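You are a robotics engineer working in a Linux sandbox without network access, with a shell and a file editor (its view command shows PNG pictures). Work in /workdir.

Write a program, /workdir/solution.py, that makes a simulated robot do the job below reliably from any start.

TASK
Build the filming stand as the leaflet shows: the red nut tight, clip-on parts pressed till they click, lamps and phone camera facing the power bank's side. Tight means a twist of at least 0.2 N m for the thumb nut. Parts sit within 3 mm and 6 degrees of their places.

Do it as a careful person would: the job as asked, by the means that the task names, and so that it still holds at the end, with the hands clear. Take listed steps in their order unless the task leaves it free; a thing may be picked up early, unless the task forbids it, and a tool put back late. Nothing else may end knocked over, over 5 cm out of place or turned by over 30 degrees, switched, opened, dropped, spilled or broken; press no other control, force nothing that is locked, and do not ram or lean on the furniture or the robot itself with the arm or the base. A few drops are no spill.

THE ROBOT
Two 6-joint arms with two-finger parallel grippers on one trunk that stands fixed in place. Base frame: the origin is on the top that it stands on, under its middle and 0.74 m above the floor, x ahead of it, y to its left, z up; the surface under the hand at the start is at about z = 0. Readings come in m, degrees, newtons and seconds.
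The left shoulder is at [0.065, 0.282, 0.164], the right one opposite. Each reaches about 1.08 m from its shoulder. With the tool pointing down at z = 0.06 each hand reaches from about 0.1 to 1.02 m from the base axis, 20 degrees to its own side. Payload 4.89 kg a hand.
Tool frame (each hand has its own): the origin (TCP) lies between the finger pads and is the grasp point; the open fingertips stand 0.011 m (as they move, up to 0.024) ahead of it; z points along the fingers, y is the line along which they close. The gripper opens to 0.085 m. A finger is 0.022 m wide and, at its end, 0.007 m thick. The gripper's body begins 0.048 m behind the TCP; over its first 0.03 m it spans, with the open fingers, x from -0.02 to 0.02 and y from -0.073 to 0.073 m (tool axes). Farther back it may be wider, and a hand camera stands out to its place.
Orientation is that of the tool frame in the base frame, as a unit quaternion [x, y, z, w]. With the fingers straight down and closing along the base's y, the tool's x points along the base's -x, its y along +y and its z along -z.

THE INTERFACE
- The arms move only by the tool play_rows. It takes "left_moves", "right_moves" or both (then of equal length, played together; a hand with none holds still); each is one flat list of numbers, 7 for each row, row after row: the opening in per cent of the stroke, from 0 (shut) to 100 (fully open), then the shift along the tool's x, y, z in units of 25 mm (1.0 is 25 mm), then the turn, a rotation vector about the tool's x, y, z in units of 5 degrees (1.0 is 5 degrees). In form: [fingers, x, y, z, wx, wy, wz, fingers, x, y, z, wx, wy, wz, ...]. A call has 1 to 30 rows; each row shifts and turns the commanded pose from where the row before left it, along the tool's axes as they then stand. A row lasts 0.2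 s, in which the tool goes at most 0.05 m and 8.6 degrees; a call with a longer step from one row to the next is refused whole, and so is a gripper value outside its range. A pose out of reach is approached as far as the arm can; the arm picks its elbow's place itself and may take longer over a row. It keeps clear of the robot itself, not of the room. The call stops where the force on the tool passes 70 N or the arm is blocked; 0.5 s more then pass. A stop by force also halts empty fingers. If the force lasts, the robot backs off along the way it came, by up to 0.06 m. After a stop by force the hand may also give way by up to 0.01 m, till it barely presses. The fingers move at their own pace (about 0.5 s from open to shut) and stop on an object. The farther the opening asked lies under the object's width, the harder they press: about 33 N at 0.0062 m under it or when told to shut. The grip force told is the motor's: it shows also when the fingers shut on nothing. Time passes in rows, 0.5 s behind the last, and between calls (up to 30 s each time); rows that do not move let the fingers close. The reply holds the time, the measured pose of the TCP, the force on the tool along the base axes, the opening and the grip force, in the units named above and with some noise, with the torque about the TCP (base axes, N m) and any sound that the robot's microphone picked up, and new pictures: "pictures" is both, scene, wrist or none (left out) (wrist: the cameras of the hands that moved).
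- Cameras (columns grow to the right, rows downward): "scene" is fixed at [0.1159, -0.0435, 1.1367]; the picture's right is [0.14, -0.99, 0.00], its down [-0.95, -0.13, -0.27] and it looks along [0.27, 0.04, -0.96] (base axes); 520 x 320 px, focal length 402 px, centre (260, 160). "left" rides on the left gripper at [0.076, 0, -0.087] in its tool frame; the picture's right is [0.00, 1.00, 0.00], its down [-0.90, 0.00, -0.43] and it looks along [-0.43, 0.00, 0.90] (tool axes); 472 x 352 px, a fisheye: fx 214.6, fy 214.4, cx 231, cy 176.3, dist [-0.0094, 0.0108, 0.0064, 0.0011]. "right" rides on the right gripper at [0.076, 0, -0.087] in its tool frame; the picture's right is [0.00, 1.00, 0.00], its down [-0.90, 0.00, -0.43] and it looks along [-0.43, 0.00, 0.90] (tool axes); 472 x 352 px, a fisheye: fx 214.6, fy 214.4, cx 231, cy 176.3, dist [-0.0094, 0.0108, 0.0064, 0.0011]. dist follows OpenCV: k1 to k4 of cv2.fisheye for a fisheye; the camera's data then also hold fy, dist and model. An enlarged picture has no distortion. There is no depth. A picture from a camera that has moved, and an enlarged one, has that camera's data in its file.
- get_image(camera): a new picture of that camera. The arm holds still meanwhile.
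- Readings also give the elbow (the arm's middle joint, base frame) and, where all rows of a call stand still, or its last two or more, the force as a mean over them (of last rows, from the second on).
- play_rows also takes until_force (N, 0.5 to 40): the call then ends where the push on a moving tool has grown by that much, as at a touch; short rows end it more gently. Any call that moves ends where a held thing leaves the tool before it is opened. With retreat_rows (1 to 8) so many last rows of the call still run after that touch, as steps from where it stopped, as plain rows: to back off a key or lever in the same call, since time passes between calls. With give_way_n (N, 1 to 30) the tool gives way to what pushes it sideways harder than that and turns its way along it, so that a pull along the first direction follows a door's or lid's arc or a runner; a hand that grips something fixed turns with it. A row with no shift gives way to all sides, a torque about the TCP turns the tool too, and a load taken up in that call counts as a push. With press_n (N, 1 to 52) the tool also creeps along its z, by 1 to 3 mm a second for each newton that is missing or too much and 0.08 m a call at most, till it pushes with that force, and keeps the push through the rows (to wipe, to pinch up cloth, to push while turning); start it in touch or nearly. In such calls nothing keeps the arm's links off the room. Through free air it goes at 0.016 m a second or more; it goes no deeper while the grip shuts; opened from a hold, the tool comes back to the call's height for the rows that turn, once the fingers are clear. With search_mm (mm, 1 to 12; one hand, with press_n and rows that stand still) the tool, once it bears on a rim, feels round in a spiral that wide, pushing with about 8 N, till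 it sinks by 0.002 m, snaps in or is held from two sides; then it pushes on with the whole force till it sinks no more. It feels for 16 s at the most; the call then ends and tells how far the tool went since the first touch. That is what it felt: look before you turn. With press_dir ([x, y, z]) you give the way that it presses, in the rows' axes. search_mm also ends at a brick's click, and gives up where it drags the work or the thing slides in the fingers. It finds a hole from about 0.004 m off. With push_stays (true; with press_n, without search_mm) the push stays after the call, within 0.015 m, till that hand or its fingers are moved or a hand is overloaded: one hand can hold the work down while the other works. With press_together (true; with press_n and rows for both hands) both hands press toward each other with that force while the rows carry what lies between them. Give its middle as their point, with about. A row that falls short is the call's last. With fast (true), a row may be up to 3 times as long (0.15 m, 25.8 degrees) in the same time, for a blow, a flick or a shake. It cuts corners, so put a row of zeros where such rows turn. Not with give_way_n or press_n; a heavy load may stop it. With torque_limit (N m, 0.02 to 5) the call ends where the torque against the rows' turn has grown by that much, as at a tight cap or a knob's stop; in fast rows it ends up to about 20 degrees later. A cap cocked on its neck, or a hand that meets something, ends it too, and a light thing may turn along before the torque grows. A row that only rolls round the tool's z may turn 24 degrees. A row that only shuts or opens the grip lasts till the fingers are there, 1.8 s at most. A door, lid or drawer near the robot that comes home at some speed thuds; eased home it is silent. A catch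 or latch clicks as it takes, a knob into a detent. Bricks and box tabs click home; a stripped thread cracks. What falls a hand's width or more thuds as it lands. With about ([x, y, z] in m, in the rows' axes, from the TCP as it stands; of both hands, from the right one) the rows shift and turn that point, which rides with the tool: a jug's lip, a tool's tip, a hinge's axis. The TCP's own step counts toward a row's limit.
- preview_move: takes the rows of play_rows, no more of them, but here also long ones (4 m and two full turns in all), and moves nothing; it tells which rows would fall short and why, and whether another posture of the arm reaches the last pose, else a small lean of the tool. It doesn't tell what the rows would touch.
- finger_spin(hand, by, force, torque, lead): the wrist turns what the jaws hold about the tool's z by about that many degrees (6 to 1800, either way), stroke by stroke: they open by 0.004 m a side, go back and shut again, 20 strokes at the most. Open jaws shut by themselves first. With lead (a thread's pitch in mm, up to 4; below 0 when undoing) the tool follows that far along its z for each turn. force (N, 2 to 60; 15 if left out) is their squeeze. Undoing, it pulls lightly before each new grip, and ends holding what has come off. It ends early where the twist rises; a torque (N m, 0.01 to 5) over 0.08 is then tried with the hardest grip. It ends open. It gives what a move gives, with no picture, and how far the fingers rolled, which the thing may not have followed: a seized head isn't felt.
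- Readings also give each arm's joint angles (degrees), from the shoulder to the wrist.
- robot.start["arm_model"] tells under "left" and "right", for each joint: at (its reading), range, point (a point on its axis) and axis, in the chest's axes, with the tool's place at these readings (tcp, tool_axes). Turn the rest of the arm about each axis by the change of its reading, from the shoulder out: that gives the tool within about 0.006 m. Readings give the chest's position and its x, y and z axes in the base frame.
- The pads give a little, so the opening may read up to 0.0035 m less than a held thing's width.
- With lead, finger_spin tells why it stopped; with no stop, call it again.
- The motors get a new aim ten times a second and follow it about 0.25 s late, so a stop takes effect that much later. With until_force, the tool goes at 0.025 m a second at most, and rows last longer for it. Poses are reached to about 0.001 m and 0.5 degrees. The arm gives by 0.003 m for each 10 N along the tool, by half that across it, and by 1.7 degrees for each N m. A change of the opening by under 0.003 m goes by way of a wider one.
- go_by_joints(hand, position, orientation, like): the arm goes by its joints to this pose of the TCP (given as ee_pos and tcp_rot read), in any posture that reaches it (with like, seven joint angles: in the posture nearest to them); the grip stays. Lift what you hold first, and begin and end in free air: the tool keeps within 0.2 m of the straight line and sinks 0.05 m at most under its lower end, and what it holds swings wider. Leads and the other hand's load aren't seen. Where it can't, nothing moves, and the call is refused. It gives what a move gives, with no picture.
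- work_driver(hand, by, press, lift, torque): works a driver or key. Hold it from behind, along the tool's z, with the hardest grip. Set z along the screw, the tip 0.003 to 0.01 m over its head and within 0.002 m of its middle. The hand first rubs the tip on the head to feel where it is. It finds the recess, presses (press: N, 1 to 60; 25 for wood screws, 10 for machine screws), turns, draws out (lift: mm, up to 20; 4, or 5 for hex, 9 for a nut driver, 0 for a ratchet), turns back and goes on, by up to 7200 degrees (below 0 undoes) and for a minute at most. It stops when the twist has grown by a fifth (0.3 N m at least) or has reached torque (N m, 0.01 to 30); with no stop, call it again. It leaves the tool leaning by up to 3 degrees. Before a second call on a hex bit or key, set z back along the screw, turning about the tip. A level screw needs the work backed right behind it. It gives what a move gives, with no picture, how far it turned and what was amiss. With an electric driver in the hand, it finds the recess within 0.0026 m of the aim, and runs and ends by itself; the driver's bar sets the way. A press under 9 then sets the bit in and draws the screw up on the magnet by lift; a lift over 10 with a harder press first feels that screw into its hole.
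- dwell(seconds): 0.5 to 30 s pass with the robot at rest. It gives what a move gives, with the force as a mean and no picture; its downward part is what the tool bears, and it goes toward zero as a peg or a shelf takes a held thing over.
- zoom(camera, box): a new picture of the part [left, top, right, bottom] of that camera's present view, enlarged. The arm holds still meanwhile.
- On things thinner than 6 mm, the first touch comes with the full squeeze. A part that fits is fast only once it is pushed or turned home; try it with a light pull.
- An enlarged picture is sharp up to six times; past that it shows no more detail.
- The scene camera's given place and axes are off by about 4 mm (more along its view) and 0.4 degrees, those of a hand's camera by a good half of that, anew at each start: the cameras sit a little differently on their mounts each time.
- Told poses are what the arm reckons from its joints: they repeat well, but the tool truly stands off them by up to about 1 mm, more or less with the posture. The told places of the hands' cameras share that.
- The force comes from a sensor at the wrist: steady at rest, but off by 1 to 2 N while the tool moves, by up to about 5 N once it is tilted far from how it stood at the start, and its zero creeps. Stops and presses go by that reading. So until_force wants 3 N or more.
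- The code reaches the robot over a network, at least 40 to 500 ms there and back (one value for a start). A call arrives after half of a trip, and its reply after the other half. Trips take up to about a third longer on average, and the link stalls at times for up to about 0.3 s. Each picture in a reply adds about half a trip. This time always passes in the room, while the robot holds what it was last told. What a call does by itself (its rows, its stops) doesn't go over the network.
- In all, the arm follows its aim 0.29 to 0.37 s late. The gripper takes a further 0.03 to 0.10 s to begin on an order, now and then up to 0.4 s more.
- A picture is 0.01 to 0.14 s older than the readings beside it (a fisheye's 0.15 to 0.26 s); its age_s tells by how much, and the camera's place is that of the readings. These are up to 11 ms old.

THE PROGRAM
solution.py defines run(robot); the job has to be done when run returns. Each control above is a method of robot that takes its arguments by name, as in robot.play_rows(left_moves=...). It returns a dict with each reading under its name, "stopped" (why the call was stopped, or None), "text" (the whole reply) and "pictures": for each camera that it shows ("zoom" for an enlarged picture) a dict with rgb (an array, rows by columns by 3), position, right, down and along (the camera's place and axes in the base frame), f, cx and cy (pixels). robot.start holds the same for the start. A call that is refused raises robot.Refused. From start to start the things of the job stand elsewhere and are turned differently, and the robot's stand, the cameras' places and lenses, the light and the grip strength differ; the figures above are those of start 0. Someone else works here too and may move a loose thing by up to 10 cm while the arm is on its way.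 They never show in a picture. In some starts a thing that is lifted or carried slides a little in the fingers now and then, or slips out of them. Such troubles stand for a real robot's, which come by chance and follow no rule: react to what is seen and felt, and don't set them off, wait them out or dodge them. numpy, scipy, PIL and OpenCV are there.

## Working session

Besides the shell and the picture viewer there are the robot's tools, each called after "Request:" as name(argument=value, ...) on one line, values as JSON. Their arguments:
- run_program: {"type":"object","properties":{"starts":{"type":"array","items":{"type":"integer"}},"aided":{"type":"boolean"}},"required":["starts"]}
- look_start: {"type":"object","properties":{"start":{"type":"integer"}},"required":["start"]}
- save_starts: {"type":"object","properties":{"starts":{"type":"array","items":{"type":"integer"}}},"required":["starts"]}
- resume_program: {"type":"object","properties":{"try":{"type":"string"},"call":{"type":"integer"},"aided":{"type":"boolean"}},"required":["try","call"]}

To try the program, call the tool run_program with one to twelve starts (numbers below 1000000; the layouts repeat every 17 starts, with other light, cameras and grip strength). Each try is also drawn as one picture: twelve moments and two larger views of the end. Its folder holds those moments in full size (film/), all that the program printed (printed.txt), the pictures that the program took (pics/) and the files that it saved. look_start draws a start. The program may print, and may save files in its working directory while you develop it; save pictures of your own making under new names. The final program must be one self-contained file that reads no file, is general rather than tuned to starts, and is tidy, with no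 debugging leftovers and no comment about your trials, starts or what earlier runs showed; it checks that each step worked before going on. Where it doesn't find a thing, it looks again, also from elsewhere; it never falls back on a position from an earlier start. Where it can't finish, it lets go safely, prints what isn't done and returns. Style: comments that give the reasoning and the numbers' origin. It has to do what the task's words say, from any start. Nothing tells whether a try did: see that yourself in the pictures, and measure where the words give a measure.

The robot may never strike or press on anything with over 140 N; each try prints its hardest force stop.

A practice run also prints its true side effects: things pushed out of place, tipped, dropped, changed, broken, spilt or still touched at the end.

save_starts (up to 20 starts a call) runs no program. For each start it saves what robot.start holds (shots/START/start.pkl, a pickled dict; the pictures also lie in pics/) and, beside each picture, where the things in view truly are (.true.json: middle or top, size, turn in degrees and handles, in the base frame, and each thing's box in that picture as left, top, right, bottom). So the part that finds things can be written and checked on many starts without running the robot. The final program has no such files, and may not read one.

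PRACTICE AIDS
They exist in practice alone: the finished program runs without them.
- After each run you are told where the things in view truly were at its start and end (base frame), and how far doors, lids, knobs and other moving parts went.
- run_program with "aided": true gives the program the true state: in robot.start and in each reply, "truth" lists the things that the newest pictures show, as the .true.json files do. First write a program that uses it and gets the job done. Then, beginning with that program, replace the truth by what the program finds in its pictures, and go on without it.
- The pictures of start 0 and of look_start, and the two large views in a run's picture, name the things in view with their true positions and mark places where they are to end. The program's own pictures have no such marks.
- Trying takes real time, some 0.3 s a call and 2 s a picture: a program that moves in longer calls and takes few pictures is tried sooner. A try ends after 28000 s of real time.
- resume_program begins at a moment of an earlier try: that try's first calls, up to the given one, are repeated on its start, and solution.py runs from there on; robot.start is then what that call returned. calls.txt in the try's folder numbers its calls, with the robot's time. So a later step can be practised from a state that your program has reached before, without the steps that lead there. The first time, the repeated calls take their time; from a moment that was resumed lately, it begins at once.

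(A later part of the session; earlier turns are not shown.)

```bash
cd /workdir/dev; cat p8_find.py p9_scout.py
```

```text
# ----------------------------------------------------------------------------
# Finding a thing whose place is not known
# ----------------------------------------------------------------------------

CELL = 0.0025
TABLE = (0.0, -0.58, 0.72, 0.58)  # the part of the table that is searched: x and y, from and to


def tint_maps(tint, views, others, area, levels):
    """Maps of the area at these heights: the share of the views that see the
    tint there. Only where a thing of that tint really is do all views agree."""
    size = tuple(int((area[k + 2] - area[k]) / CELL) for k in (0, 1))
    sums = np.zeros((len(levels), size[1], size[0], 2), np.float32)
    for view in views:
        valid = view.open_table(others)
        layers = cv2.GaussianBlur(np.dstack([view.tints[tint] / np.float32(255) * valid, valid]),
                                  (0, 0), 0.4 * CELL * view.f / view.eye[2])
        lens = np.array([[view.f, 0, view.centre[0]], [0, view.f, view.centre[1]], [0, 0, 1]])
        for total, z in zip(sums, levels):
            plane = np.array([[CELL, 0, area[0]], [0, CELL, area[1]], [0, 0, z], [0, 0, 1]])
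            total += cv2.warpPerspective(layers, lens @ inv(view.T)[:3] @ plane, size,
                                         flags=cv2.INTER_LINEAR | cv2.WARP_INVERSE_MAP)
    return (sums[..., 0] / (sums[..., 1] + 0.25)) ** 2


def sightings(shape, rest, views, others, area, yaws, count):
    """The poses (rest, turned by one of the yaws and shifted) at which the shape
    is best filled by its main tint while a band round it is free of it."""
    tint = shape.tints[0]
    body = Shape([s for s in shape.solids if s["tint"] == tint])
    heights = apply(rest, body.skin(0.02))[:, 2]
    levels = np.linspace(heights.min() + 0.003, heights.max() - 0.002, 2 + int(np.ptp(heights) / 0.018))
    maps = tint_maps(tint, views, others, area, levels)
    middle = apply(rest, body.centre) * (1, 1, 0)
    half = int((body.reach + 0.016) / CELL)
    across = np.stack(np.meshgrid(*[np.arange(-half, half + 1) * CELL] * 2), -1).reshape(-1, 2)
    local = apply(inv(rest), np.vstack([np.column_stack([across + middle[:2], np.full(len(across), z)]) for z in levels]))
    depth = body.distance(local)
    # The mark of bare metal spreads beyond it; of print, only the paper round it counts.
    gap = 0.008 if tint == "metal" else 0.004
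    inside, band = depth < 0.5 * CELL, (depth > gap) & (depth < gap + 0.008)
    if tint == "ink":
        band &= abs(local[:, 2]) < 0.003
    kernels = (inside / inside.sum() - band / band.sum()).astype(np.float32).reshape(len(levels), 2 * half + 1, -1)
    best, turned = np.zeros(maps.shape[1:]), np.zeros(maps.shape[1:])
    # The step moves the shape's far end by 6 mm.
    for yaw in np.arange(*yaws, 0.006 / body.reach):
        spin = cv2.getRotationMatrix2D((half, half), -yaw / DEG, 1)
        score = sum(cv2.filter2D(m, -1, cv2.warpAffine(k, spin, k.shape), borderType=cv2.BORDER_CONSTANT)
                    for m, k in zip(maps, kernels))
        turned[score > best] = yaw
        best = np.maximum(best, score)
    found = []
    while len(found) < count and best.max() > max([0.05] + [0.5 * s for s, _ in found]):
        row, column = np.unravel_index(best.argmax(), best.shape)
        place = flat(area[0] + column * CELL, area[1] + row * CELL, 0, turned[row, column])
        found.append((best[row, column], place @ pose(-middle) @ rest))
        cv2.circle(best, (int(column), int(row)), 8, 0, -1)
    return found


def likeness(shape, T, views, others=()):
    """0 to 1: how well the pictures show each of the shape's tints where it should be."""
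    skin, shares = shape.skin(0.004), {}
    points = apply(T, skin)
    for view in views:
        pixels = view.project(points)
        seen = view.inside(pixels)
        seen[seen] = ~view.blocked(points[seen], others)
        if seen.any():
            eye = apply(inv(T), view.eye)
            depth, solid = shape.first_hit(eye, skin[seen], 0.0)
            # Points near the outline are left out: a ray must pass through 1.5 mm of the thing.
            solid_enough = np.isfinite(depth) & np.isfinite(shape.first_hit(eye, skin[seen], 0.7 * MM)[0])
            for tint in set(shape.tints[solid[solid_enough]]):
                at = pixels[seen][solid_enough & (shape.tints[solid] == tint)]
                shares.setdefault(tint, []).extend(sample(view.tints[tint], at) / 255)
    weights = [min(len(values), 20) for values in shares.values()]
    return np.average([np.mean(values) for values in shares.values()], weights=weights) if shares else 0.0


def settle(thing, T, views, others, span):
    """The fit of a thing that stands or lies near the pose T."""
    shape = thing.shape
    axes = flat(*apply(T, shape.centre), yaw_of(T))
    spans = dict(x=span, y=span)
    if not (shape.round.all() and abs(T[2, 2]) > 0.9):
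        spans["rz"] = min(span / shape.reach, 15 * DEG)
    if thing.kind != "bar":
        return Fit(shape, T, views, freedoms(axes, **spans, z=0.0004), others, searched=len(spans))
    # The bar may lie askew, half on its rest.
    slant = dict(z=0.004, rx=8 * DEG, ry=2 * DEG)
    for first, then in ((spans, slant), (slant, spans), (spans, slant)):
        fit = Fit(shape, T, views, freedoms(axes, **first, **then), others)
        T = fit.T
    return fit


def locate(thing, views, others, area=TABLE):
    """The likeliest pose of the thing in these pictures, and its merit (0 to 1)."""
    shape, tint = thing.shape, thing.shape.tints[0]
    alike = [(s, T) for s, T in others if s.tints[0] in (tint, "ink")]
    yaws, turns = (0, np.pi), (0, np.pi)
    if thing.kind == "leaflet":  # it stands at the back and faces the robot
        area, yaws, turns = (0.45, *area[1:]), (-130 * DEG, -50 * DEG), (0,)
    elif shape.round.all():
        yaws, turns = (0, 1e-6), (0,)
    elif thing.kind == "column":
        yaws, turns = (0, 1e-6), np.arange(0, 90, 15) * DEG
    rests = RESTS.get(thing.kind, [np.eye(4)])
    best = (0.0, None)
    for score, T in sightings(shape, rests[0], views, alike, area, yaws, 4):
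        near = [v for v in views if v.inside(v.project(apply(T, shape.centre)), -shape.reach * v.f / v.eye[2])]
        for turn, rest in itertools.product(turns, rests):
            start = turned(T @ inv(rests[0]) @ rest, turn, shape.centre)
            fit = settle(thing, start, near, others, 0.007)
            merit = fit.score * likeness(shape, fit.T, near, others) * min(1.0, score / 0.3)
            best = max(best, (merit, fit.T), key=lambda pair: pair[0])
    return best


# ----------------------------------------------------------------------------
# Looking for things and measuring them
# ----------------------------------------------------------------------------

FOUND = 0.24  # the merit from which a find counts: true ones get 0.3 to 0.8, look-alikes under 0.2
SHARP = 0.4   # the same for the support of a fit in a close-up
# Large things first, since what they hide and what they explain helps with the small ones
SEARCH_ORDER = ("bar", "block", "bar rest", "left lamp", "right lamp", "cradle", "microphone", "power bank",
                "nut", "windshield", "phone", "blue filter", "orange filter", "column")
# Six patches that cover the table, each small enough for one undistorted picture
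TILES = [np.array([(x + a * 0.18, y + b * 0.2, 0.03) for a in (-1, 0, 1) for b in (-1, 0, 1)])
         for x in (0.19, 0.53) for y in (-0.37, 0, 0.37)]


class Scout:
    """Keeps the room's things where the hand cameras show them."""

    def __init__(self, room):
        self.room, self.eyes = room, Eyes(room)

    @staticmethod
    def lookout(at):
        """A tool pose there whose camera faces the middle of the table."""
        return tool_down(at, 0, np.arctan2(0.38 - at[0], 0.55) - 10 * DEG)

    def overview(self):
        """Pictures of the table: by each hand of its own side, and by both of the whole."""
        room, views = self.room, []
        homes = {arm: self.lookout(room.pose_by_base(arm, arm.q[0], 0.42, 0.44, 0)[:3, 3]) for arm in room.arms.values()}
        for arm, home in homes.items():
            arm.go([raised(arm.T, max(0, 0.40 - arm.T[2, 3])), home])
        for arm in homes:
            views += [self.eyes.close_up(arm.hand, tile, 0) for tile in TILES if tile[4, 1] * arm.linkage.base[1] >= 0]
        for arm, spot in zip(homes, ((0.28, 0.04, 0.42), (0.49, -0.02, 0.44))):
            room.travel(arm, self.lookout(spot))
            views += [self.eyes.close_up(arm.hand, tile, 0) for tile in TILES]
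            room.travel(arm, homes[arm])
        return views

    def survey(self):
        room, views = self.room, self.overview()
        foot, column = room.things["foot"], room.things["column"]
        for thing in (room.things["leaflet"], foot, column):
            self.spot(thing, views)
        if column.T is not None:
            room.least_swing = {}
        if foot.T is None:
            self.find(foot)
        for arm in room.arms.values():
            turned_views = []
            for yaw in (0, 100, -100, 180, 50, -50, 140, -140):
                T = tool_down(foot.T[:3, 3] + (0, 0, 0.19), yaw * DEG) @ pose((-0.04, 0, 0))
                if len(turned_views) < 3 and self.visit(arm, T):
                    turned_views.append(self.eyes.close_up(arm.hand, foot.points))
            self.eyes.calibrate(arm.hand, [v for v in views if v.camera == arm.hand] + turned_views, foot)
        for name in SEARCH_ORDER:
            self.spot(room.things[name], views)
        room.least_swing = {}

    def visit(self, arm, T):
        """Go to a place to look from, if there is a clear way."""
        if self.room.gap(arm, self.room.posture(arm, T), self.room.standing()) < TRAVEL_GAP:
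            return False
        try:
            self.room.travel(arm, T)
        except NoWay:
            return False
        return True

    def spot(self, thing, views, area=TABLE):
        merit, T = locate(thing, views, self.room.around(thing), area)
        thing.T = T if merit >= FOUND else None
        return thing.T is not None

    def find(self, thing):
        raise Trouble(f"the {thing.name} is not to be seen")

    def look(self, arm, points):
        return self.eyes.close_up(arm.hand, points)

    def fit(self, thing, view, axes=None, searched=3, **spans):
        """Fit a thing to a picture, within these spans of its noted pose: along and
        about the given axes, or else the level ones that lie along the thing."""
        axes = pose(thing.centre, (0, 0, yaw_of(thing.T)) if axes is None else turn_of(axes))
        if thing.shape.round.all() and abs(axes[:3, 2] @ thing.T[:3, 2]) > 0.9:
            searched -= "rz" in list(spans)[:searched]
            spans.pop("rz", None)
        return Fit(thing.shape, thing.T, [view], freedoms(axes, **spans), self.room.around(thing), searched)

    def confirm(self, arm, thing, points=None):
        """Set a standing thing's pose right by a close look; False if it isn't there."""
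        spans = dict(x=0.006, y=0.006, rz=min(0.006 / thing.shape.reach, 12 * DEG), z=0.0005)
        if thing.kind == "bar":  # it may lie askew on its rest, and has some play on the column
            spans.update(rz=4 * DEG, z=0.002, rx=3 * DEG, ry=1 * DEG)
        fit = self.fit(thing, self.look(arm, thing.points if points is None else points), **spans)
        if fit.support >= SHARP:
            self.room.shift(thing, fit.T)
        return fit.support >= SHARP

    def look_in_hand(self, arm):
        """Note how the held part sits if it has slid; True if so.

        One picture tells distance badly (1 to 2 mm), so the hold that follows from
        the grip stays unless another one fits the picture clearly better."""
        thing, view = arm.load, self.look(arm, arm.load.points)
        kept = self.fit(thing, view, arm.T, x=0.4 * MM, y=0.4 * MM, z=0.2 * MM, ry=0.2 * DEG)
        free = self.fit(thing, view, arm.T, 4, x=0.008, z=0.008, ry=12 * DEG, y=0.6 * MM, rx=0.5 * DEG, rz=0.5 * DEG)
        best = free if free.score > kept.score + 0.12 else kept
        if best.support < SHARP:
            raise Trouble(f"the {thing.name} is not seen in the fingers as it was gripped")
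        arm.hold, thing.T = inv(arm.T) @ best.T, best.T
        return best is free
```

```bash
cd /workdir/dev; cat q1_plan.py q2_build.py spy.py x_truthspot.py x_basic.py truth.py state.py build.sh
```

```text
# ----------------------------------------------------------------------------
# Choosing a hand and a grip
# ----------------------------------------------------------------------------

# For each part, the best first: the direction of the closing line (0: along the part's y),
# the width there and the place (x, y, the fingers' lowest height) of the grip, in mm. The
# heights leave 2 mm or more over the rim, rail or walls that stand round the mounted part.
GRIPS = {
    "power bank": [(0, 44, (0, 0, 9))],
    "column": [(0, 36, (0, 0, 98)), (0, 20, (0, 0, 60))],
    "bar": [(0, 56, (0, 0, 1.5)), (0, 56, (0, 0, 3)), (0, 56, (0, 0, 4.5))],
    "nut": [(0, 27, (0, 0, 4.5))],
    "microphone": [(0, 16, (0, 0, 42))],
    "cradle": [(0, 20, (0, 0, 14))],
    "lamp": [(90, 54, (0, 0, 38)), (0, 26, (0, 0, 44))],
    "windshield": [(0, 32, (0, 0, 8))],
    "blue filter": [(0, 3, (0, 0, 53))],
    "orange filter": [(0, 3, (0, 0, 53))],
    "phone": [(0, 8, (0, 0, 36))],
}
# In how many turns about its z a part is the same; the round ones are tried every 30 degrees.
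TURNS = {"power bank": 2, "column": 4, "nut": 12, "microphone": 12, "cradle": 2, "windshield": 12,
         "blue filter": 2, "orange filter": 2}
SPARE = 0.012     # by how much the open fingers are wider than the part: ten times a close look's error
STAND_OFF = 0.07  # this far behind the grip, the hand's camera looks straight at the part


class Grip:
    """A way to hold a part: G is the tool's pose in the part's frame."""

    def __init__(self, heading, width, place, tilt, cost):
        self.width, self.tilt, self.cost = width * MM, tilt, cost
        self.open = self.width + (SPARE / 2 if width > 55 else SPARE)
        # The grip's place is 8 mm up the pads; tilted, their 11 mm wide corner hangs lowest.
        middle = (np.array(place) + (0, 0, 8 * np.cos(tilt) + 11 * abs(np.sin(tilt)))) * MM
        self.G = tool_down(middle, heading * DEG, tilt) @ pose((0, 0, 8 * MM - fingertip(self.width)))


@functools.cache
def grips(kind):
    """All grips at which nothing but the pads touches the part, the plainest first."""
    flips = (0,) if kind in TURNS else (0, 180)
    tried = [Grip(heading + flip, width, place, tilt * DEG, rank + abs(tilt) / 15)
             for rank, (heading, width, place) in enumerate(GRIPS[kind])
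             for flip in flips for tilt in range(-90, 91, 15)]
    free = [g for g in tried if shape_gap(SHAPES[kind], inv(g.G), gripper(round(g.width / MM) + 3)[1]) > MM]
    return sorted(free, key=lambda g: g.cost)


def likenesses(thing, T):
    """The poses in which a thing looks and fits as it does at T."""
    count = TURNS.get(thing.kind, 1)
    return [T @ flat(0, 0, 0, 2 * np.pi * k / count) for k in range(count)]


def backed(T, by):
    return T @ pose((0, 0, -by))


def access(room, arm, thing, T, grip, lift):
    """The least gap round the hand when it comes to the thing at T (or leaves it)
    along the fingers, and when it lifts it (or lowers it) by so much."""
    at, others = T @ grip.G, room.standing(thing)
    least = 0.01
    stages = [(backed(at, d), grip.open, others + [(thing.shape, T)]) for d in (0, STAND_OFF, 0.015, 0.04)]
    stages += [(raised(at, h), grip.width, others) for h in (0, lift, lift / 2)]
    for tool, opening, things in stages:
        least = min(least, room.gap(arm, Posture(arm, tool, opening), things))
        if least < 0.8 * MM:
            return -1.0
    return least


def plans(room, thing, source, goal, lift):
    """Ways to take a thing from one pose to another in one grip, the best first:
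    (arm, grip, its pose at the source, at the goal), both as the grip counts them."""
    for _, group in itertools.groupby(grips(thing.kind), key=lambda g: g.cost):
        found = []
        for grip, arm in itertools.product(group, room.arms.values()):
            ends = []
            for T, rise in ((source, 0.03), (goal, lift)):
                gaps = [(access(room, arm, thing, S, grip, rise), S) for S in likenesses(thing, T)]
                ends.append([(gap, S, arm.linkage.joints(S @ grip.G)) for gap, S in gaps if gap > 0])
                if not ends[-1]:
                    break
            else:
                for (gap_a, A, qa), (gap_b, B, qb) in itertools.product(*ends):
                    # Room round the fingers counts most, then short turns well within the joints' ranges.
                    effort = np.abs(qa - qb).max() + abs(qa[5]) / 2 + abs(qb[5]) / 2 + 2 * abs(qa[0]) + abs(qb[0])
                    found.append((effort - (gap_a + gap_b) / MM, arm, grip, A, B))
        for _, arm, grip, A, B in sorted(found, key=lambda plan: plan[0])[:12]:
            if all(room.has_room(arm, [Posture(arm, backed(S @ grip.G, d), grip.open) for d in (0, STAND_OFF)])
                   for S in (A, B)):
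                yield arm, grip, A, B


# ----------------------------------------------------------------------------
# Building the stand
# ----------------------------------------------------------------------------

# The leaflet's steps in order: the part, its host, its place on that (mm), how deep the
# two engage (mm), and whether it clips on. Bank and column are one step; the column would
# be in the hand's way.
STEPS = {
    "power bank": ("foot", (0, -36, 16), 7, False),
    "column": ("foot", (0, 30, 16), 24, True),
    "bar": ("column", (0, -14, 110), 18, False),
    "nut": ("bar", (0, 14, 8), 10, False),
    "cradle": ("bar", (0, -17, 8), 10, True),
    "microphone": ("bar", (60, 15, 8), 12, True),
    "left lamp": ("bar", (-122, 2, 8), 10, True),
    "right lamp": ("bar", (122, 2, 8), 10, True),
    "windshield": ("microphone", (0, 0, 45), 30, False),
    "blue filter": ("left lamp", (0, -15.1, 16.5), 50, False),
    "orange filter": ("right lamp", (0, -15.1, 16.5), 50, False),
    "phone": ("cradle", (0, 0, 15), 16, False),
}


PITCH = 0.0013   # the stud's thread is M8; seven turns take the nut down by 9 mm
TIGHT = 0.25     # N m: a quarter more than asked, and just under what the pads can hold


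class Builder:
    def __init__(self, robot):
        self.robot, self.room = robot, Room(robot)
        self.scout = Scout(self.room)

    def seat(self, thing):
        host, place, *_ = STEPS[thing.name]
        return self.room.things[host].T @ pose(np.array(place) * MM)

    def heard(self, sound):
        return sum(arm.sounds.count(sound) for arm in self.room.arms.values())

    def pick(self, arm, thing, grip):
        """Look at the thing from close by, grip it and lift it off its place."""
        arm.set_fingers(grip.open)
        self.room.travel(arm, backed(thing.T @ grip.G, STAND_OFF), then=[thing.T @ grip.G])
        if not self.scout.confirm(arm, thing):
            raise Lost(f"the {thing.name} is no longer where it was")
        at = thing.T @ grip.G
        arm.home_in(backed(at, 0.04), (0, 0, 0), 0.6 * MM)
        if arm.follow([arm.aim @ inv(arm.T) @ at], until_force=5) and apart(arm.T, at)[0] > 1.5 * MM:
            arm.go([backed(arm.T, STAND_OFF)])
            raise Lost(f"the fingers met something on the way to the {thing.name}")
        arm.set_fingers(0)
        arm.come_to_rest()
        if abs(arm.opening - grip.width) > min(0.002, grip.width / 2):
            width = arm.opening
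            self.let_go(arm, grip)
            raise Lost(f"the fingers closed to {width / MM:.0f} mm at the {thing.name}")
        # The pads have centred the part and squared it up.
        off = apply(inv(arm.T), at[:3, 3]) * (1, 0, 1)
        arm.load, arm.hold, arm.width = thing, pose(off) @ inv(grip.G), arm.opening
        arm.go([raised(arm.aim, 0.03)], step=0.005)

    def let_go(self, arm, grip):
        arm.load = None
        arm.set_fingers(grip.open)
        arm.go([backed(arm.aim, STAND_OFF)], step=0.015)

    def vantages(self, arm, thing, over):
        """Poses beside the one over the seat from which the camera sees the seat past
        the held part, and from which the hand can slide across."""
        room, things = self.room, self.room.standing()
        host, _, depth, _ = STEPS[thing.name]
        seat = apply(self.seat(thing), [(0, 0, depth * MM * k) for k in (0.5, 1)])
        across = unit(over[:3, 1] * (1, 1, 0))
        away = unit(np.cross(across, (0, 0, 1)))
        for back, side in ((25, 0), (0, 40), (0, -40), (45, 0), (25, 55), (25, -55), (0, 20), (0, -20), (0, 0)):
            T = moved(over, (back * away + side * across) * MM)
            in_view = [(thing.shape, T @ arm.hold), (gripper(round(arm.width / MM))[0], T)] + room.standing(room.things[host])
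            eye = apply(T, self.scout.eyes.in_tool[arm.hand][:3, 3])
            if (abs(side) + back < 25 or not hidden(eye, seat, in_view, 0.002).any()) and all(
                    room.gap(arm, room.posture(arm, between(T, over, s)), things) > 0.003 for s in (0, 0.5)):
                yield T

    def offer(self, arm, thing, turn):
        """Bring the held part just over its seat, by a close look at both.
        Returns the tool's pose at which the part is home."""
        room = self.room
        host, depth = room.things[STEPS[thing.name][0]], STEPS[thing.name][2] * MM

        def home():
            return self.seat(thing) @ turn @ inv(arm.hold)

        for T in itertools.islice(self.vantages(arm, thing, raised(home(), depth + 0.025)), 3):
            try:
                room.travel(arm, T, then=[raised(home(), depth), home()])
                break
            except NoWay:
                continue
        else:
            raise NoWay(f"there is no clear way to the place of the {thing.name}")
        self.scout.look_in_hand(arm)
        near = host.points[np.linalg.norm(host.points - self.seat(thing)[:3, 3], axis=1) < 0.08]
        if not self.scout.confirm(arm, host, near):
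            raise Trouble(f"the {host.name} is not where it was")
        arm.go([raised(home(), depth + 0.025)], step=0.01, settle=1)
        arm.home_in(raised(home(), depth + 0.004), arm.hold[:3, 3], 0.3 * MM)
        return home()

    def insert(self, arm, thing, home):
        """Lower the part into its seat, and press it till it clicks if it clips on."""
        _, _, depth, clips = STEPS[thing.name]
        snaps = self.heard("snap")
        for force in (3.5, 6, 9, 13):
            arm.push(arm.T[2, 3] - home[2, 3] + 0.007, force)
            short = (arm.T[2, 3] - home[2, 3]) / MM
            if short < 2 and (self.heard("snap") > snaps or not clips):
                return
            if thing.kind == "nut" and short < depth - 1:
                return
            if force > 5 and short > depth - 2:
                break
        raise Trouble(f"the {thing.name} stopped {short:.0f} mm short of its seat, with no click")

    def screw_down(self, arm, nut, home):
        """Run the nut down in strokes of the wrist and tighten it."""
        arm.load = None
        # Opened by more than 2.5 mm a side, the fingers' corners would catch the cradle's rail.
        opening = 0.032

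        def leeway():
            return np.array(arm.reply[arm.hand + " joints allow a turn about the tool's z of"]) * DEG

        for _ in range(14):
            if arm.roll(leeway().max() - 10 * DEG, 14 * DEG, PITCH, torque_limit=0.08):
                break
            if arm.force[2] > 10:
                raise Trouble("the nut does not take the thread")
            arm.set_fingers(opening)
            arm.roll(leeway().min() + 10 * DEG, 23 * DEG)
            arm.set_fingers(0)
        if arm.T[2, 3] - home[2, 3] > 0.003:
            raise Trouble("the nut has jammed on the thread")
        if leeway().max() < 70 * DEG:
            arm.set_fingers(opening)
            arm.roll(-80 * DEG, 23 * DEG)
            arm.set_fingers(0)
        twist = 0
        for _ in range(30):
            arm.roll(2 * DEG, 2 * DEG)
            twist = max(twist, arm.twist)
            if twist > TIGHT:
                break
        if twist < 0.21:
            raise Trouble(f"the nut took a twist of {twist:.2f} N m only")
        # The twist turns the column by its play of 2 degrees and out of its catch in the foot.
        arm.roll(-2.5 * DEG, 2.5 * DEG)
        arm.push(0.006, 7)
        arm.set_fingers(opening)

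    def mount(self, thing):
        room = self.room
        host, _, depth, _ = STEPS[thing.name]
        for arm, grip, A, B in plans(room, thing, thing.T, self.seat(thing), depth * MM + 0.025):
            turn, thing.T = inv(self.seat(thing)) @ B, A
            try:
                self.pick(arm, thing, grip)
                break
            except NoWay:
                continue
        else:
            raise NoWay(f"no hand can take the {thing.name} to its place")
        home = self.offer(arm, thing, turn)
        self.insert(arm, thing, home)
        if thing.kind == "nut":
            self.screw_down(arm, thing, home)
        self.let_go(arm, grip)
        thing.T, thing.host = self.seat(thing), room.things[host]


# ---------------- development only ----------------
import pickle, time, traceback
from PIL import Image
LOG=open('log.txt','w')
def log(*a):
    print(*a,file=LOG,flush=True)
def r1(v,k=1): return np.round(np.asarray(v,float),k).tolist()
class Spy:
    def __init__(s,robot): s.r=robot; s.start=robot.start; s.Refused=robot.Refused; s.n=0; s.truth={}; s.note(robot.start); s.keys=set(robot.start)
    def note(s,reply):
        t=reply.get('truth')
        if t:
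            if isinstance(t,dict): t=sum([v if isinstance(v,list) else v['things'] for v in t.values()],[])
            s.last_truth=t
    def __getattr__(s,name):
        f=getattr(s.r,name)
        def call(**k):
            r=f(**k); s.n+=1; s.note(r)
            o={a:(r1(b,2) if isinstance(b,(list,tuple,np.ndarray,float)) else b) for a,b in k.items() if not a.endswith('moves')}
            new={k for k in set(r)-s.keys if 'times' not in k and 'row' not in k and 'joints allow' not in k and 'mean' not in k}; s.keys|=new
            if new: log('   new keys',{a:str(r[a])[:80] for a in new if a!='truth'})
            heard=[str(r['heard'])] if r.get('heard') else []
            if name in('play_rows','finger_spin','dwell') and (r['stopped'] or heard or 'search_mm' in k):
                h=k.get('hand') or ('left' if 'left_moves' in k else 'right')
                log(f"   #{s.n} t{r['t']:.0f} {name[:4]} {h[0]} {o} p{r1(np.array(r[h+'_ee_pos'])/MM)} F{r1(r[h+'_wrist_force'])} M{r1(r[h+'_torque'],2)} w{r[h+'_opening']/MM:.1f} {r.get('fingers rolled','')}",(r['stopped'] or '').replace('the force on the tool changed by as much as was asked','touch').split('; the commanded')[0],[x[:200] for x in heard] or '')
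                if 'search_mm' in k: log('      ',[l[:300] for l in r['text'].split('\n') if not l.startswith(('left','right','truth','chest','t:'))])
            return r
        return call
def overlay(view,items,others=()):
    im=(255*(view.rgb/255.)**0.6).astype('uint8')
    for shape,T in items:
        t=Trace(view,shape,T,others,0.001)
        for p,o in zip(t.pixels,t.outline):
            x,y=np.rint(p).astype(int); im[y:y+2,x:x+2]=(255,0,0) if o else (0,200,255)
    return im
def diff(A,B,axes=None):
    """B relative to A: shift mm, turn deg, in the axes"""
    R=(A if axes is None else axes)[:3,:3]
    return f"{r1(R.T@(B[:3,3]-A[:3,3])/MM)} {r1(R.T@A[:3,:3]@turn_of(inv(A)@B)/DEG)}"
_fit=Scout.fit; _count=itertools.count()
def fit(self,thing,v,axes=None,searched=3,**spans):
    before=thing.T; fit=_fit(self,thing,v,axes,searched,**spans); k=next(_count)
    log(f"  look{k} {thing.name}{' held' if axes is not None else ''}: {diff(before,fit.T,axes)} score {fit.score:.2f} sup {fit.support:.2f} seen {fit.seen:.2f} f{v.f:.0f}")
    Image.fromarray(overlay(v,[(thing.shape,fit.T)],fit.others)).save(f'look{k}.jpg',quality=88)
    pickle.dump(dict(rgb=v.rgb,told=v.told,f=v.f,centre=v.centre,camera=v.camera,mounts=v.mounts,name=thing.name,before=before,T=fit.T,spans=spans,axes=axes,
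        things={n:t.T for n,t in self.room.things.items()},arms={h:{q:w for q,w in a.reply.items() if q.startswith(h)} for h,a in self.room.arms.items()}),open(f'look{k}.pkl','wb'))
    return fit
Scout.fit=fit
def traced(cls,name,after=None):
    f=getattr(cls,name)
    def g(self,*a,**k):
        r=f(self,*a,**k)
        if after: after(self,r,*a,**k)
        return r
    setattr(cls,name,g)
traced(Builder,'pick',lambda b,r,arm,th,grip: log(f'  picked {arm.hand} tilt {grip.tilt/DEG:.0f} w{arm.width/MM:.1f} F{r1(arm.force)}'))
_insert=Builder.insert
def insert(self,arm,thing,home):
    try: return _insert(self,arm,thing,home)
    finally: log(f'  inserted: off {diff(home,arm.T,np.eye(4))}')
Builder.insert=insert
def save_state(b,name):
    room=b.room
    pickle.dump(dict(T={k:t.T for k,t in room.things.items()},host={k:t.host and t.host.name for k,t in room.things.items()},mounts=b.scout.eyes.mounts,call=b.robot.n,
        start={k:v for k,v in b.robot.start.items()},order={h:a.order for h,a in room.arms.items()}),open(f'state_{name}.pkl','wb'))
def begin(robot):
    """a Builder, restored from STATE if this is a resumed try"""
    robot=Spy(robot)
    if 'STATE' not in globals(): return robot,Builder(robot),False
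    import base64,zlib
    st=pickle.loads(zlib.decompress(base64.b64decode(STATE))); now=robot.start; robot.start=st['start']; robot.n=st['call']
    b=Builder(robot); room=b.room; room.least_swing={}
    now=robot.r.dwell(seconds=0.5); robot.n+=1
    for h,a in room.arms.items(): a.read(now); a.aim=a.T; a.order=min(STROKE,st.get('order',{}).get(h,a.opening))
    for k,t in room.things.items(): t.T=st['T'][k]; t.host=room.things.get(st['host'][k])
    b.scout.eyes.mounts.update(st['mounts'])
    return robot,b,True
def keep(v,name):
    pickle.dump(dict(rgb=v.rgb,told=v.told,f=v.f,centre=v.centre,camera=v.camera,mounts=v.mounts),open(name+'.pkl','wb')); Image.fromarray(v.rgb).save(name+'.png')
_spot=Scout.spot
def spot(self,thing,views,area=TABLE):
    if thing.kind in('bar','foot'): return _spot(self,thing,views,area)
    thing.T=true_poses(self.room.robot.r.start['truth'] if isinstance(self.room.robot.r.start['truth'],list) else sum([v if isinstance(v,list) else v['things'] for v in self.room.robot.r.start['truth'].values()],[])).get(thing.name)
    return thing.T is not None
Scout.spot=spot
def run(robot):
    robot,b,resumed=begin(robot); room=b.room; t0=time.time()
    try:
        if not resumed: b.scout.survey()
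        for n in STEPS:
            th=room.things[n]
            if th.host: continue
            log('==',n,'call',robot.n,f'{time.time()-t0:.0f}s'); save_state(b,n.replace(' ',''))
            try: b.mount(th)
            except Trouble as e:
                log('TROUBLE',e); save_state(b,'trouble')
                Image.fromarray(robot.get_image(camera='scene')['pictures']['scene']['rgb']).save('trouble.png')
                log([t for t in robot.last_truth if TRUE.get(t['name'])==th.kind]); return
            arm=min(room.arms.values(),key=lambda a:np.linalg.norm(a.T[:3,3]-th.centre))
            b.scout.fit(th,b.scout.look(arm,th.points),x=0.003,y=0.003,z=0.006,rz=5*DEG,rx=3*DEG,ry=3*DEG)
        log('DONE',robot.n,f'{time.time()-t0:.0f}s')
    except Exception: log(traceback.format_exc())
TRUE={'cast foot':'foot','power bank':'power bank','cross bar':'bar','purple phone':'phone','blue filter':'blue filter','orange filter':'orange filter','square column':'column','thumb nut':'nut','phone cradle':'cradle','video lamp':'lamp','microphone':'microphone','foam windshield':'windshield','leaflet':'leaflet','slotted block':'block','bar rest':'bar rest'}
def true_poses(things):
    out={}
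    seen=set()
    for t in things:
        key=(t['name'],tuple(t['centre']))
        if key in seen or t['name'] not in TRUE: continue
        seen.add(key)
        k=TRUE[t['name']]; c=t['centre']
        T=flat(c[0],c[1],t['foot_top_z'][0],t['yaw']*DEG)
        if k=='lamp':
            T=T@pose((0,0.0038,0)); k='left lamp' if 'left lamp' not in out else 'right lamp'
        if k=='leaflet': T=T@pose((0,-0.0945,0.002),(55*DEG,0,0))
        if k=='bar': T[2,3]=c[2]-0.01
        out[k]=T
    return out

"""state.py runs/xxx/state_foo.pkl -> /tmp/state.py"""
import sys,pickle,zlib,base64,numpy as np,re
st=pickle.load(open(sys.argv[1],'rb'))
if 'start' not in st: st['start']=pickle.load(open('/workdir/shots/%d/start.pkl'%int(re.search(r'start(\d+)',sys.argv[1])[1]),'rb'))
for p in st['start']['pictures'].values(): p['rgb']=np.zeros_like(p['rgb'])
open('/tmp/state.py','w').write('STATE="%s"\n'%base64.b64encode(zlib.compress(pickle.dumps(st))).decode()); print('call',st['call'])
#!/bin/bash
# build.sh [extra.py]: lib.py = parts; solution.py = parts + extra
cd /workdir; cat dev/p[0-9]_*.py dev/q[0-9]_*.py > dev/lib.py; cat dev/lib.py "$@" > solution.py
```

Request:
run_program(starts=[1,4,11], aided=true)

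```text
start 1: the program ran to its end; ended at 475 s after 244 calls; force stops 0; side effects: fs bar is still touched; fs nut is still touched; picture: runs/021_start1/film.png
truly, at the start (base frame, m): cast foot middle [0.221, -0.011, 0.02], turned -112.0 degrees; power bank middle [0.21, 0.339, 0.011], turned 176.0 degrees; cross bar middle [0.461, -0.032, 0.022], turned -92.0 degrees; purple phone middle [0.427, 0.343, 0.043], turned -86.0 degrees; blue filter middle [0.364, 0.382, 0.044], turned -86.0 degrees; orange filter middle [0.369, 0.3, 0.044], turned -86.0 degrees; square column middle [0.496, 0.276, 0.064], turned -154.0 degrees; thumb nut middle [0.545, -0.257, 0.006], turned 92.0 degrees; phone cradle middle [0.375, 0.111, 0.016], turned -132.0 degrees; video lamp middle [0.452, -0.428, 0.033], turned 26.0 degrees; video lamp middle [0.338, -0.382, 0.033], turned 169.0 degrees; microphone middle [0.277, -0.281, 0.038], turned 18.0 degrees; foam windshield middle [0.175, -0.327, 0.02], turned 98.0 degrees; leaflet middle [0.669, 0.025, 0.133], turned -90.0 degrees; slotted block middle [0.399, 0.306, 0.014], turned -86.0 degrees; bar rest middle [0.461, -0.032, 0.006], turned -92.0 degrees
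truly, at the end (base frame, m): cast foot middle [0.221, -0.011, 0.02], turned -112.0 degrees; power bank middle [0.187, 0.003, 0.027], turned 68.0 degrees; cross bar middle [0.236, -0.016, 0.136], turned -116.0 degrees; purple phone middle [0.427, 0.343, 0.043], turned -86.0 degrees; blue filter middle [0.364, 0.382, 0.044], turned -86.0 degrees; orange filter middle [0.369, 0.3, 0.044], turned -86.0 degrees; square column middle [0.248, -0.022, 0.08], turned 157.0 degrees; thumb nut middle [0.248, -0.022, 0.14], turned -170.0 degrees; phone cradle middle [0.375, 0.111, 0.016], turned -132.0 degrees; video lamp middle [0.452, -0.428, 0.033], turned 26.0 degrees; video lamp middle [0.338, -0.382, 0.033], turned 169.0 degrees; microphone middle [0.277, -0.281, 0.038], turned 18.0 degrees; foam windshield middle [0.175, -0.327, 0.02], turned 98.0 degrees; bar rest middle [0.461, -0.032, 0.006], turned -92.0 degrees; slotted block middle [0.399, 0.306, 0.014], turned -86.0 degrees; leaflet middle [0.669, 0.025, 0.133], turned -90.0 degrees

start 4: the program ran to its end; ended at 31 s after 24 calls; force stops 0; side effects: none; picture: runs/021_start4/film.png
truly, at the start (base frame, m): cast foot middle [0.332, -0.026, 0.02], turned -126.0 degrees; power bank middle [0.246, 0.202, 0.011], turned -135.0 degrees; cross bar middle [0.55, 0.123, 0.016], turned -89.0 degrees; purple phone middle [0.447, 0.367, 0.043], turned -82.0 degrees; blue filter middle [0.382, 0.402, 0.044], turned -82.0 degrees; orange filter middle [0.393, 0.321, 0.044], turned -82.0 degrees; square column middle [0.26, 0.308, 0.064], turned -108.0 degrees; thumb nut middle [0.171, 0.087, 0.006], turned 142.0 degrees; phone cradle middle [0.184, 0.475, 0.016], turned -55.0 degrees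; video lamp middle [0.145, -0.043, 0.033], turned 84.0 degrees; video lamp middle [0.312, -0.226, 0.033], turned -15.0 degrees; microphone middle [0.409, -0.223, 0.038], turned 103.0 degrees; foam windshield middle [0.545, -0.238, 0.02], turned -2.0 degrees; leaflet middle [0.714, 0.033, 0.133], turned -88.0 degrees; bar rest middle [0.49, -0.007, 0.006], turned -90.0 degrees; slotted block middle [0.422, 0.329, 0.014], turned -82.0 degrees
truly, at the end (base frame, m): cast foot middle [0.332, -0.026, 0.02], turned -126.0 degrees; power bank middle [0.246, 0.202, 0.011], turned -135.0 degrees; cross bar middle [0.55, 0.123, 0.016], turned -89.0 degrees; purple phone middle [0.447, 0.367, 0.043], turned -82.0 degrees; blue filter middle [0.382, 0.402, 0.044], turned -82.0 degrees; orange filter middle [0.393, 0.321, 0.044], turned -82.0 degrees; square column middle [0.26, 0.308, 0.064], turned -108.0 degrees; thumb nut middle [0.171, 0.087, 0.006], turned 142.0 degrees; phone cradle middle [0.184, 0.475, 0.016], turned -55.0 degrees; video lamp middle [0.145, -0.043, 0.033], turned 84.0 degrees; video lamp middle [0.312, -0.226, 0.033], turned -15.0 degrees; microphone middle [0.409, -0.223, 0.038], turned 103.0 degrees; foam windshield middle [0.545, -0.238, 0.02], turned -2.0 degrees; slotted block middle [0.422, 0.329, 0.014], turned -82.0 degrees

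start 11: the program ran to its end; ended at 156 s after 83 calls; force stops 0; side effects: fs bank is still touched; picture: runs/021_start11/film.png
truly, at the start (base frame, m): cast foot middle [0.294, -0.017, 0.02], turned 1.0 degrees; power bank middle [0.117, 0.285, 0.011], turned 43.0 degrees; cross bar middle [0.543, -0.213, 0.018], turned -90.0 degrees; purple phone middle [0.526, 0.177, 0.043], turned -104.0 degrees; blue filter middle [0.479, 0.233, 0.044], turned -104.0 degrees; orange filter middle [0.458, 0.154, 0.044], turned -104.0 degrees; square column middle [0.363, 0.088, 0.064], turned 88.0 degrees; thumb nut middle [0.367, -0.135, 0.006], turned 59.0 degrees; phone cradle middle [0.25, 0.121, 0.016], turned -140.0 degrees; video lamp middle [0.375, -0.198, 0.033], turned -16.0 degrees; video lamp middle [0.101, -0.258, 0.033], turned -29.0 degrees; microphone middle [0.232, -0.362, 0.038], turned 44.0 degrees; foam windshield middle [0.404, -0.361, 0.02], turned 24.0 degrees; leaflet middle [0.696, -0.111, 0.133], turned -89.0 degrees; slotted block middle [0.488, 0.15, 0.014], turned -104.0 degrees; bar rest middle [0.496, -0.101, 0.006], turned -91.0 degrees
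truly, at the end (base frame, m): cast foot middle [0.294, -0.017, 0.02], turned 1.0 degrees; power bank middle [0.117, 0.286, 0.04], turned 43.0 degrees; cross bar middle [0.543, -0.213, 0.018], turned -90.0 degrees; purple phone middle [0.526, 0.177, 0.043], turned -104.0 degrees; blue filter middle [0.479, 0.233, 0.044], turned -104.0 degrees; orange filter middle [0.458, 0.154, 0.044], turned -104.0 degrees; square column middle [0.363, 0.088, 0.064], turned 88.0 degrees; thumb nut middle [0.367, -0.135, 0.006], turned 59.0 degrees; phone cradle middle [0.25, 0.121, 0.016], turned -140.0 degrees; video lamp middle [0.375, -0.198, 0.033], turned -16.0 degrees; video lamp middle [0.101, -0.258, 0.033], turned -29.0 degrees; microphone middle [0.232, -0.362, 0.038], turned 44.0 degrees; foam windshield middle [0.404, -0.361, 0.02], turned 24.0 degrees; slotted block middle [0.488, 0.15, 0.014], turned -104.0 degrees
```

```bash
cd /workdir; for s in 1 4 11; do echo "--- $s"; cat runs/021_start$s/log.txt | cut -c1-260; done
```

```text
--- 1
== power bank call 64 169s
  look0 power bank: [0.6, -0.1, 0.2] [0.0, 0.0, 0.5] score 0.87 sup 0.81 seen 0.88 f855
  picked right tilt 0 w43.9 F[0.4, -0.9, -1.6]
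  look1 power bank held: [0.0, 0.0, -0.1] [-0.0, -0.0, -0.0] score 0.85 sup 0.77 seen 0.76 f606
  look2 power bank held: [0.2, 0.1, -0.5] [0.0, -0.0, -0.1] score 0.91 sup 0.82 seen 0.76 f606
  look3 foot: [0.1, 0.0, 0.2] [0.0, 0.0, 0.0] score 0.70 sup 0.67 seen 0.57 f411
   #90 t171 play r {'until_force': 3.5} p[187.5, 3.2, 47.4] F[0.7, -0.5, -0.3] M[0.1, 0.14, -0.01] w43.9  stopped in row 13 (right hand): touch 
  inserted: off [0.3, 0.2, 0.6] [-0.0, 0.1, -0.0]
  look4 power bank: [0.5, 0.1, 1.7] [-0.0, 0.4, -0.0] score 0.95 sup 0.84 seen 0.76 f856
== column call 94 255s
  look5 column: [0.2, 0.2, -0.0] [0.0, 0.0, -0.2] score 0.65 sup 0.61 seen 0.76 f1371
  picked left tilt 0 w36.0 F[-0.4, -0.5, -1.7]
  look6 column held: [-0.3, 0.2, -0.1] [0.0, 0.0, -0.0] score 0.72 sup 0.71 seen 0.77 f853
  look7 column held: [-0.6, 0.2, -0.4] [0.0, -0.1, 0.1] score 0.74 sup 0.66 seen 0.77 f853
  look8 foot: [-0.4, 0.5, -0.2] [0.0, 0.0, -0.2] score 0.69 sup 0.66 seen 0.79 f613
   #121 t222 play l {'until_force': 3.5} p[247.8, -21.7, 157.2] F[-0.8, -0.7, -1.1] M[0.11, -0.06, 0.0] w36.0  stopped in row 11 (left hand): touch 
   new keys {'heard': 'snap'}
   #122 t228 play l {'until_force': 6} p[247.7, -21.7, 137.3] F[-1.2, -0.3, -1.2] M[0.05, 0.03, 0.0] w36.0  stopped in row 24 (left hand): touch ['snap']
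  inserted: off [-0.2, -0.0, 0.6] [0.2, 0.1, -0.3]
  look9 column: [0.2, -0.9, 1.1] [-0.2, -0.1, -0.7] score 0.81 sup 0.75 seen 0.72 f1390
== bar call 126 332s
  look10 bar: [0.3, -0.5, 0.2] [0.2, -0.3, 0.1] score 0.82 sup 0.81 seen 0.80 f322
  picked right tilt 0 w56.1 F[0.1, -0.5, -2.5]
  look11 bar held: [-0.2, 0.1, 0.0] [-0.0, -0.0, -0.0] score 0.72 sup 0.70 seen 0.49 f325
  look12 bar held: [-0.9, 0.2, 0.4] [-0.1, -0.5, 0.1] score 0.80 sup 0.81 seen 0.48 f325
  look13 column: [-0.1, -0.0, 0.2] [0.0, 0.0, -0.7] score 0.70 sup 0.68 seen 0.71 f1157
   #153 t282 play r {'until_force': 3.5} p[235.7, -17.1, 155.2] F[-0.4, -0.7, -1.9] M[0.11, -0.06, 0.01] w56.1  stopped in row 18 (right hand): touch 
   #154 t283 play r {'until_force': 6} p[235.6, -17.1, 155.0] F[0.2, -0.6, -2.0] M[0.08, 0.03, 0.01] w56.1  stopped in row 5 (right hand): touch 
   #155 t285 play r {'until_force': 9} p[235.6, -17.2, 155.0] F[0.4, -1.0, -1.7] M[0.14, 0.07, -0.01] w56.1  stopped in row 6 (right hand): touch 
   #156 t288 play r {'until_force': 13} p[235.4, -17.1, 148.6] F[-0.7, -0.4, -2.3] M[0.05, 0.01, 0.03] w56.1  stopped in row 12 (right hand): touch 
  inserted: off [-0.5, -0.3, 1.1] [-0.1, 0.0, -0.3]
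  look14 bar: [0.3, -0.5, -0.3] [-0.3, -0.3, -0.3] score 0.82 sup 0.76 seen 0.73 f322
== nut call 160 426s
  look15 nut: [0.5, -0.2, -0.0] [0.0, 0.0, 0.0] score 0.84 sup 0.82 seen 1.00 f1390
  picked right tilt 0 w26.9 F[0.5, -0.9, -0.9]
  look16 nut held: [-0.2, 0.1, -0.0] [0.0, -0.0, 0.0] score 0.74 sup 0.71 seen 0.78 f1362
  look17 nut held: [-0.3, 0.1, 0.2] [-0.0, 3.5, -0.0] score 0.84 sup 0.84 seen 0.77 f1362
  look18 bar: [0.2, 0.1, 0.3] [0.0, -0.0, -0.4] score 0.79 sup 0.78 seen 0.43 f426
   #185 t332 play r {'until_force': 3.5} p[248.7, -21.8, 170.2] F[-0.5, -0.8, -0.3] M[0.1, -0.02, 0.02] w26.9  stopped in row 8 (right hand): touch 
  inserted: off [-0.5, 0.2, 7.6] [-0.1, 0.1, 0.0]
   #210 t426 play r {'torque_limit': 0.08} p[248.4, -21.7, 157.9] F[-0.2, -0.4, -0.1] M[0.04, 0.02, 0.0] w26.9  stopped in row 22 (right hand): the torque grew by the amount asked 
TROUBLE the nut took a twist of 0.08 N m only
   new keys {'taken': ''}
[{'name': 'thumb nut', 'centre': [0.248, -0.022, 0.14], 'size': [0.027, 0.027, 0.011], 'yaw': -170.0, 'tilt': 0, 'foot_top_z': [0.134, 0.145]}]
--- 4
Traceback (most recent call last):
  File "solution.py", line 1756, in run
    if not resumed: b.scout.survey()
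                    ~~~~~~~~~~~~~~^^
  File "solution.py", line 1303, in survey
    room, views = self.room, self.overview()
                             ~~~~~~~~~~~~~^^
  File "solution.py", line 1297, in overview
    room.travel(arm, self.lookout(spot))
    ~~~~~~~~~~~^^^^^^^^^^^^^^^^^^^^^^^^^
  File "solution.py", line 1060, in travel
    raise NoWay(f"the {arm.hand} arm finds no clear way to {np.round(goal[:3, 3], 2)}")
<run_path>.NoWay: the right arm finds no clear way to [ 0.49 -0.02  0.44]

--- 11
== power bank call 64 158s
  look0 power bank: [0.1, -0.3, 0.1] [0.0, 0.0, 0.3] score 0.87 sup 0.85 seen 1.00 f841
  picked right tilt -15 w44.1 F[-1.1, -0.1, -2.7]
TROUBLE there is no clear way to the place of the power bank
   new keys {'taken': ''}
[{'name': 'power bank', 'centre': [0.117, 0.286, 0.04], 'size': [0.092, 0.044, 0.022], 'yaw': 43.0, 'tilt': 0, 'foot_top_z': [0.029, 0.051]}]
```

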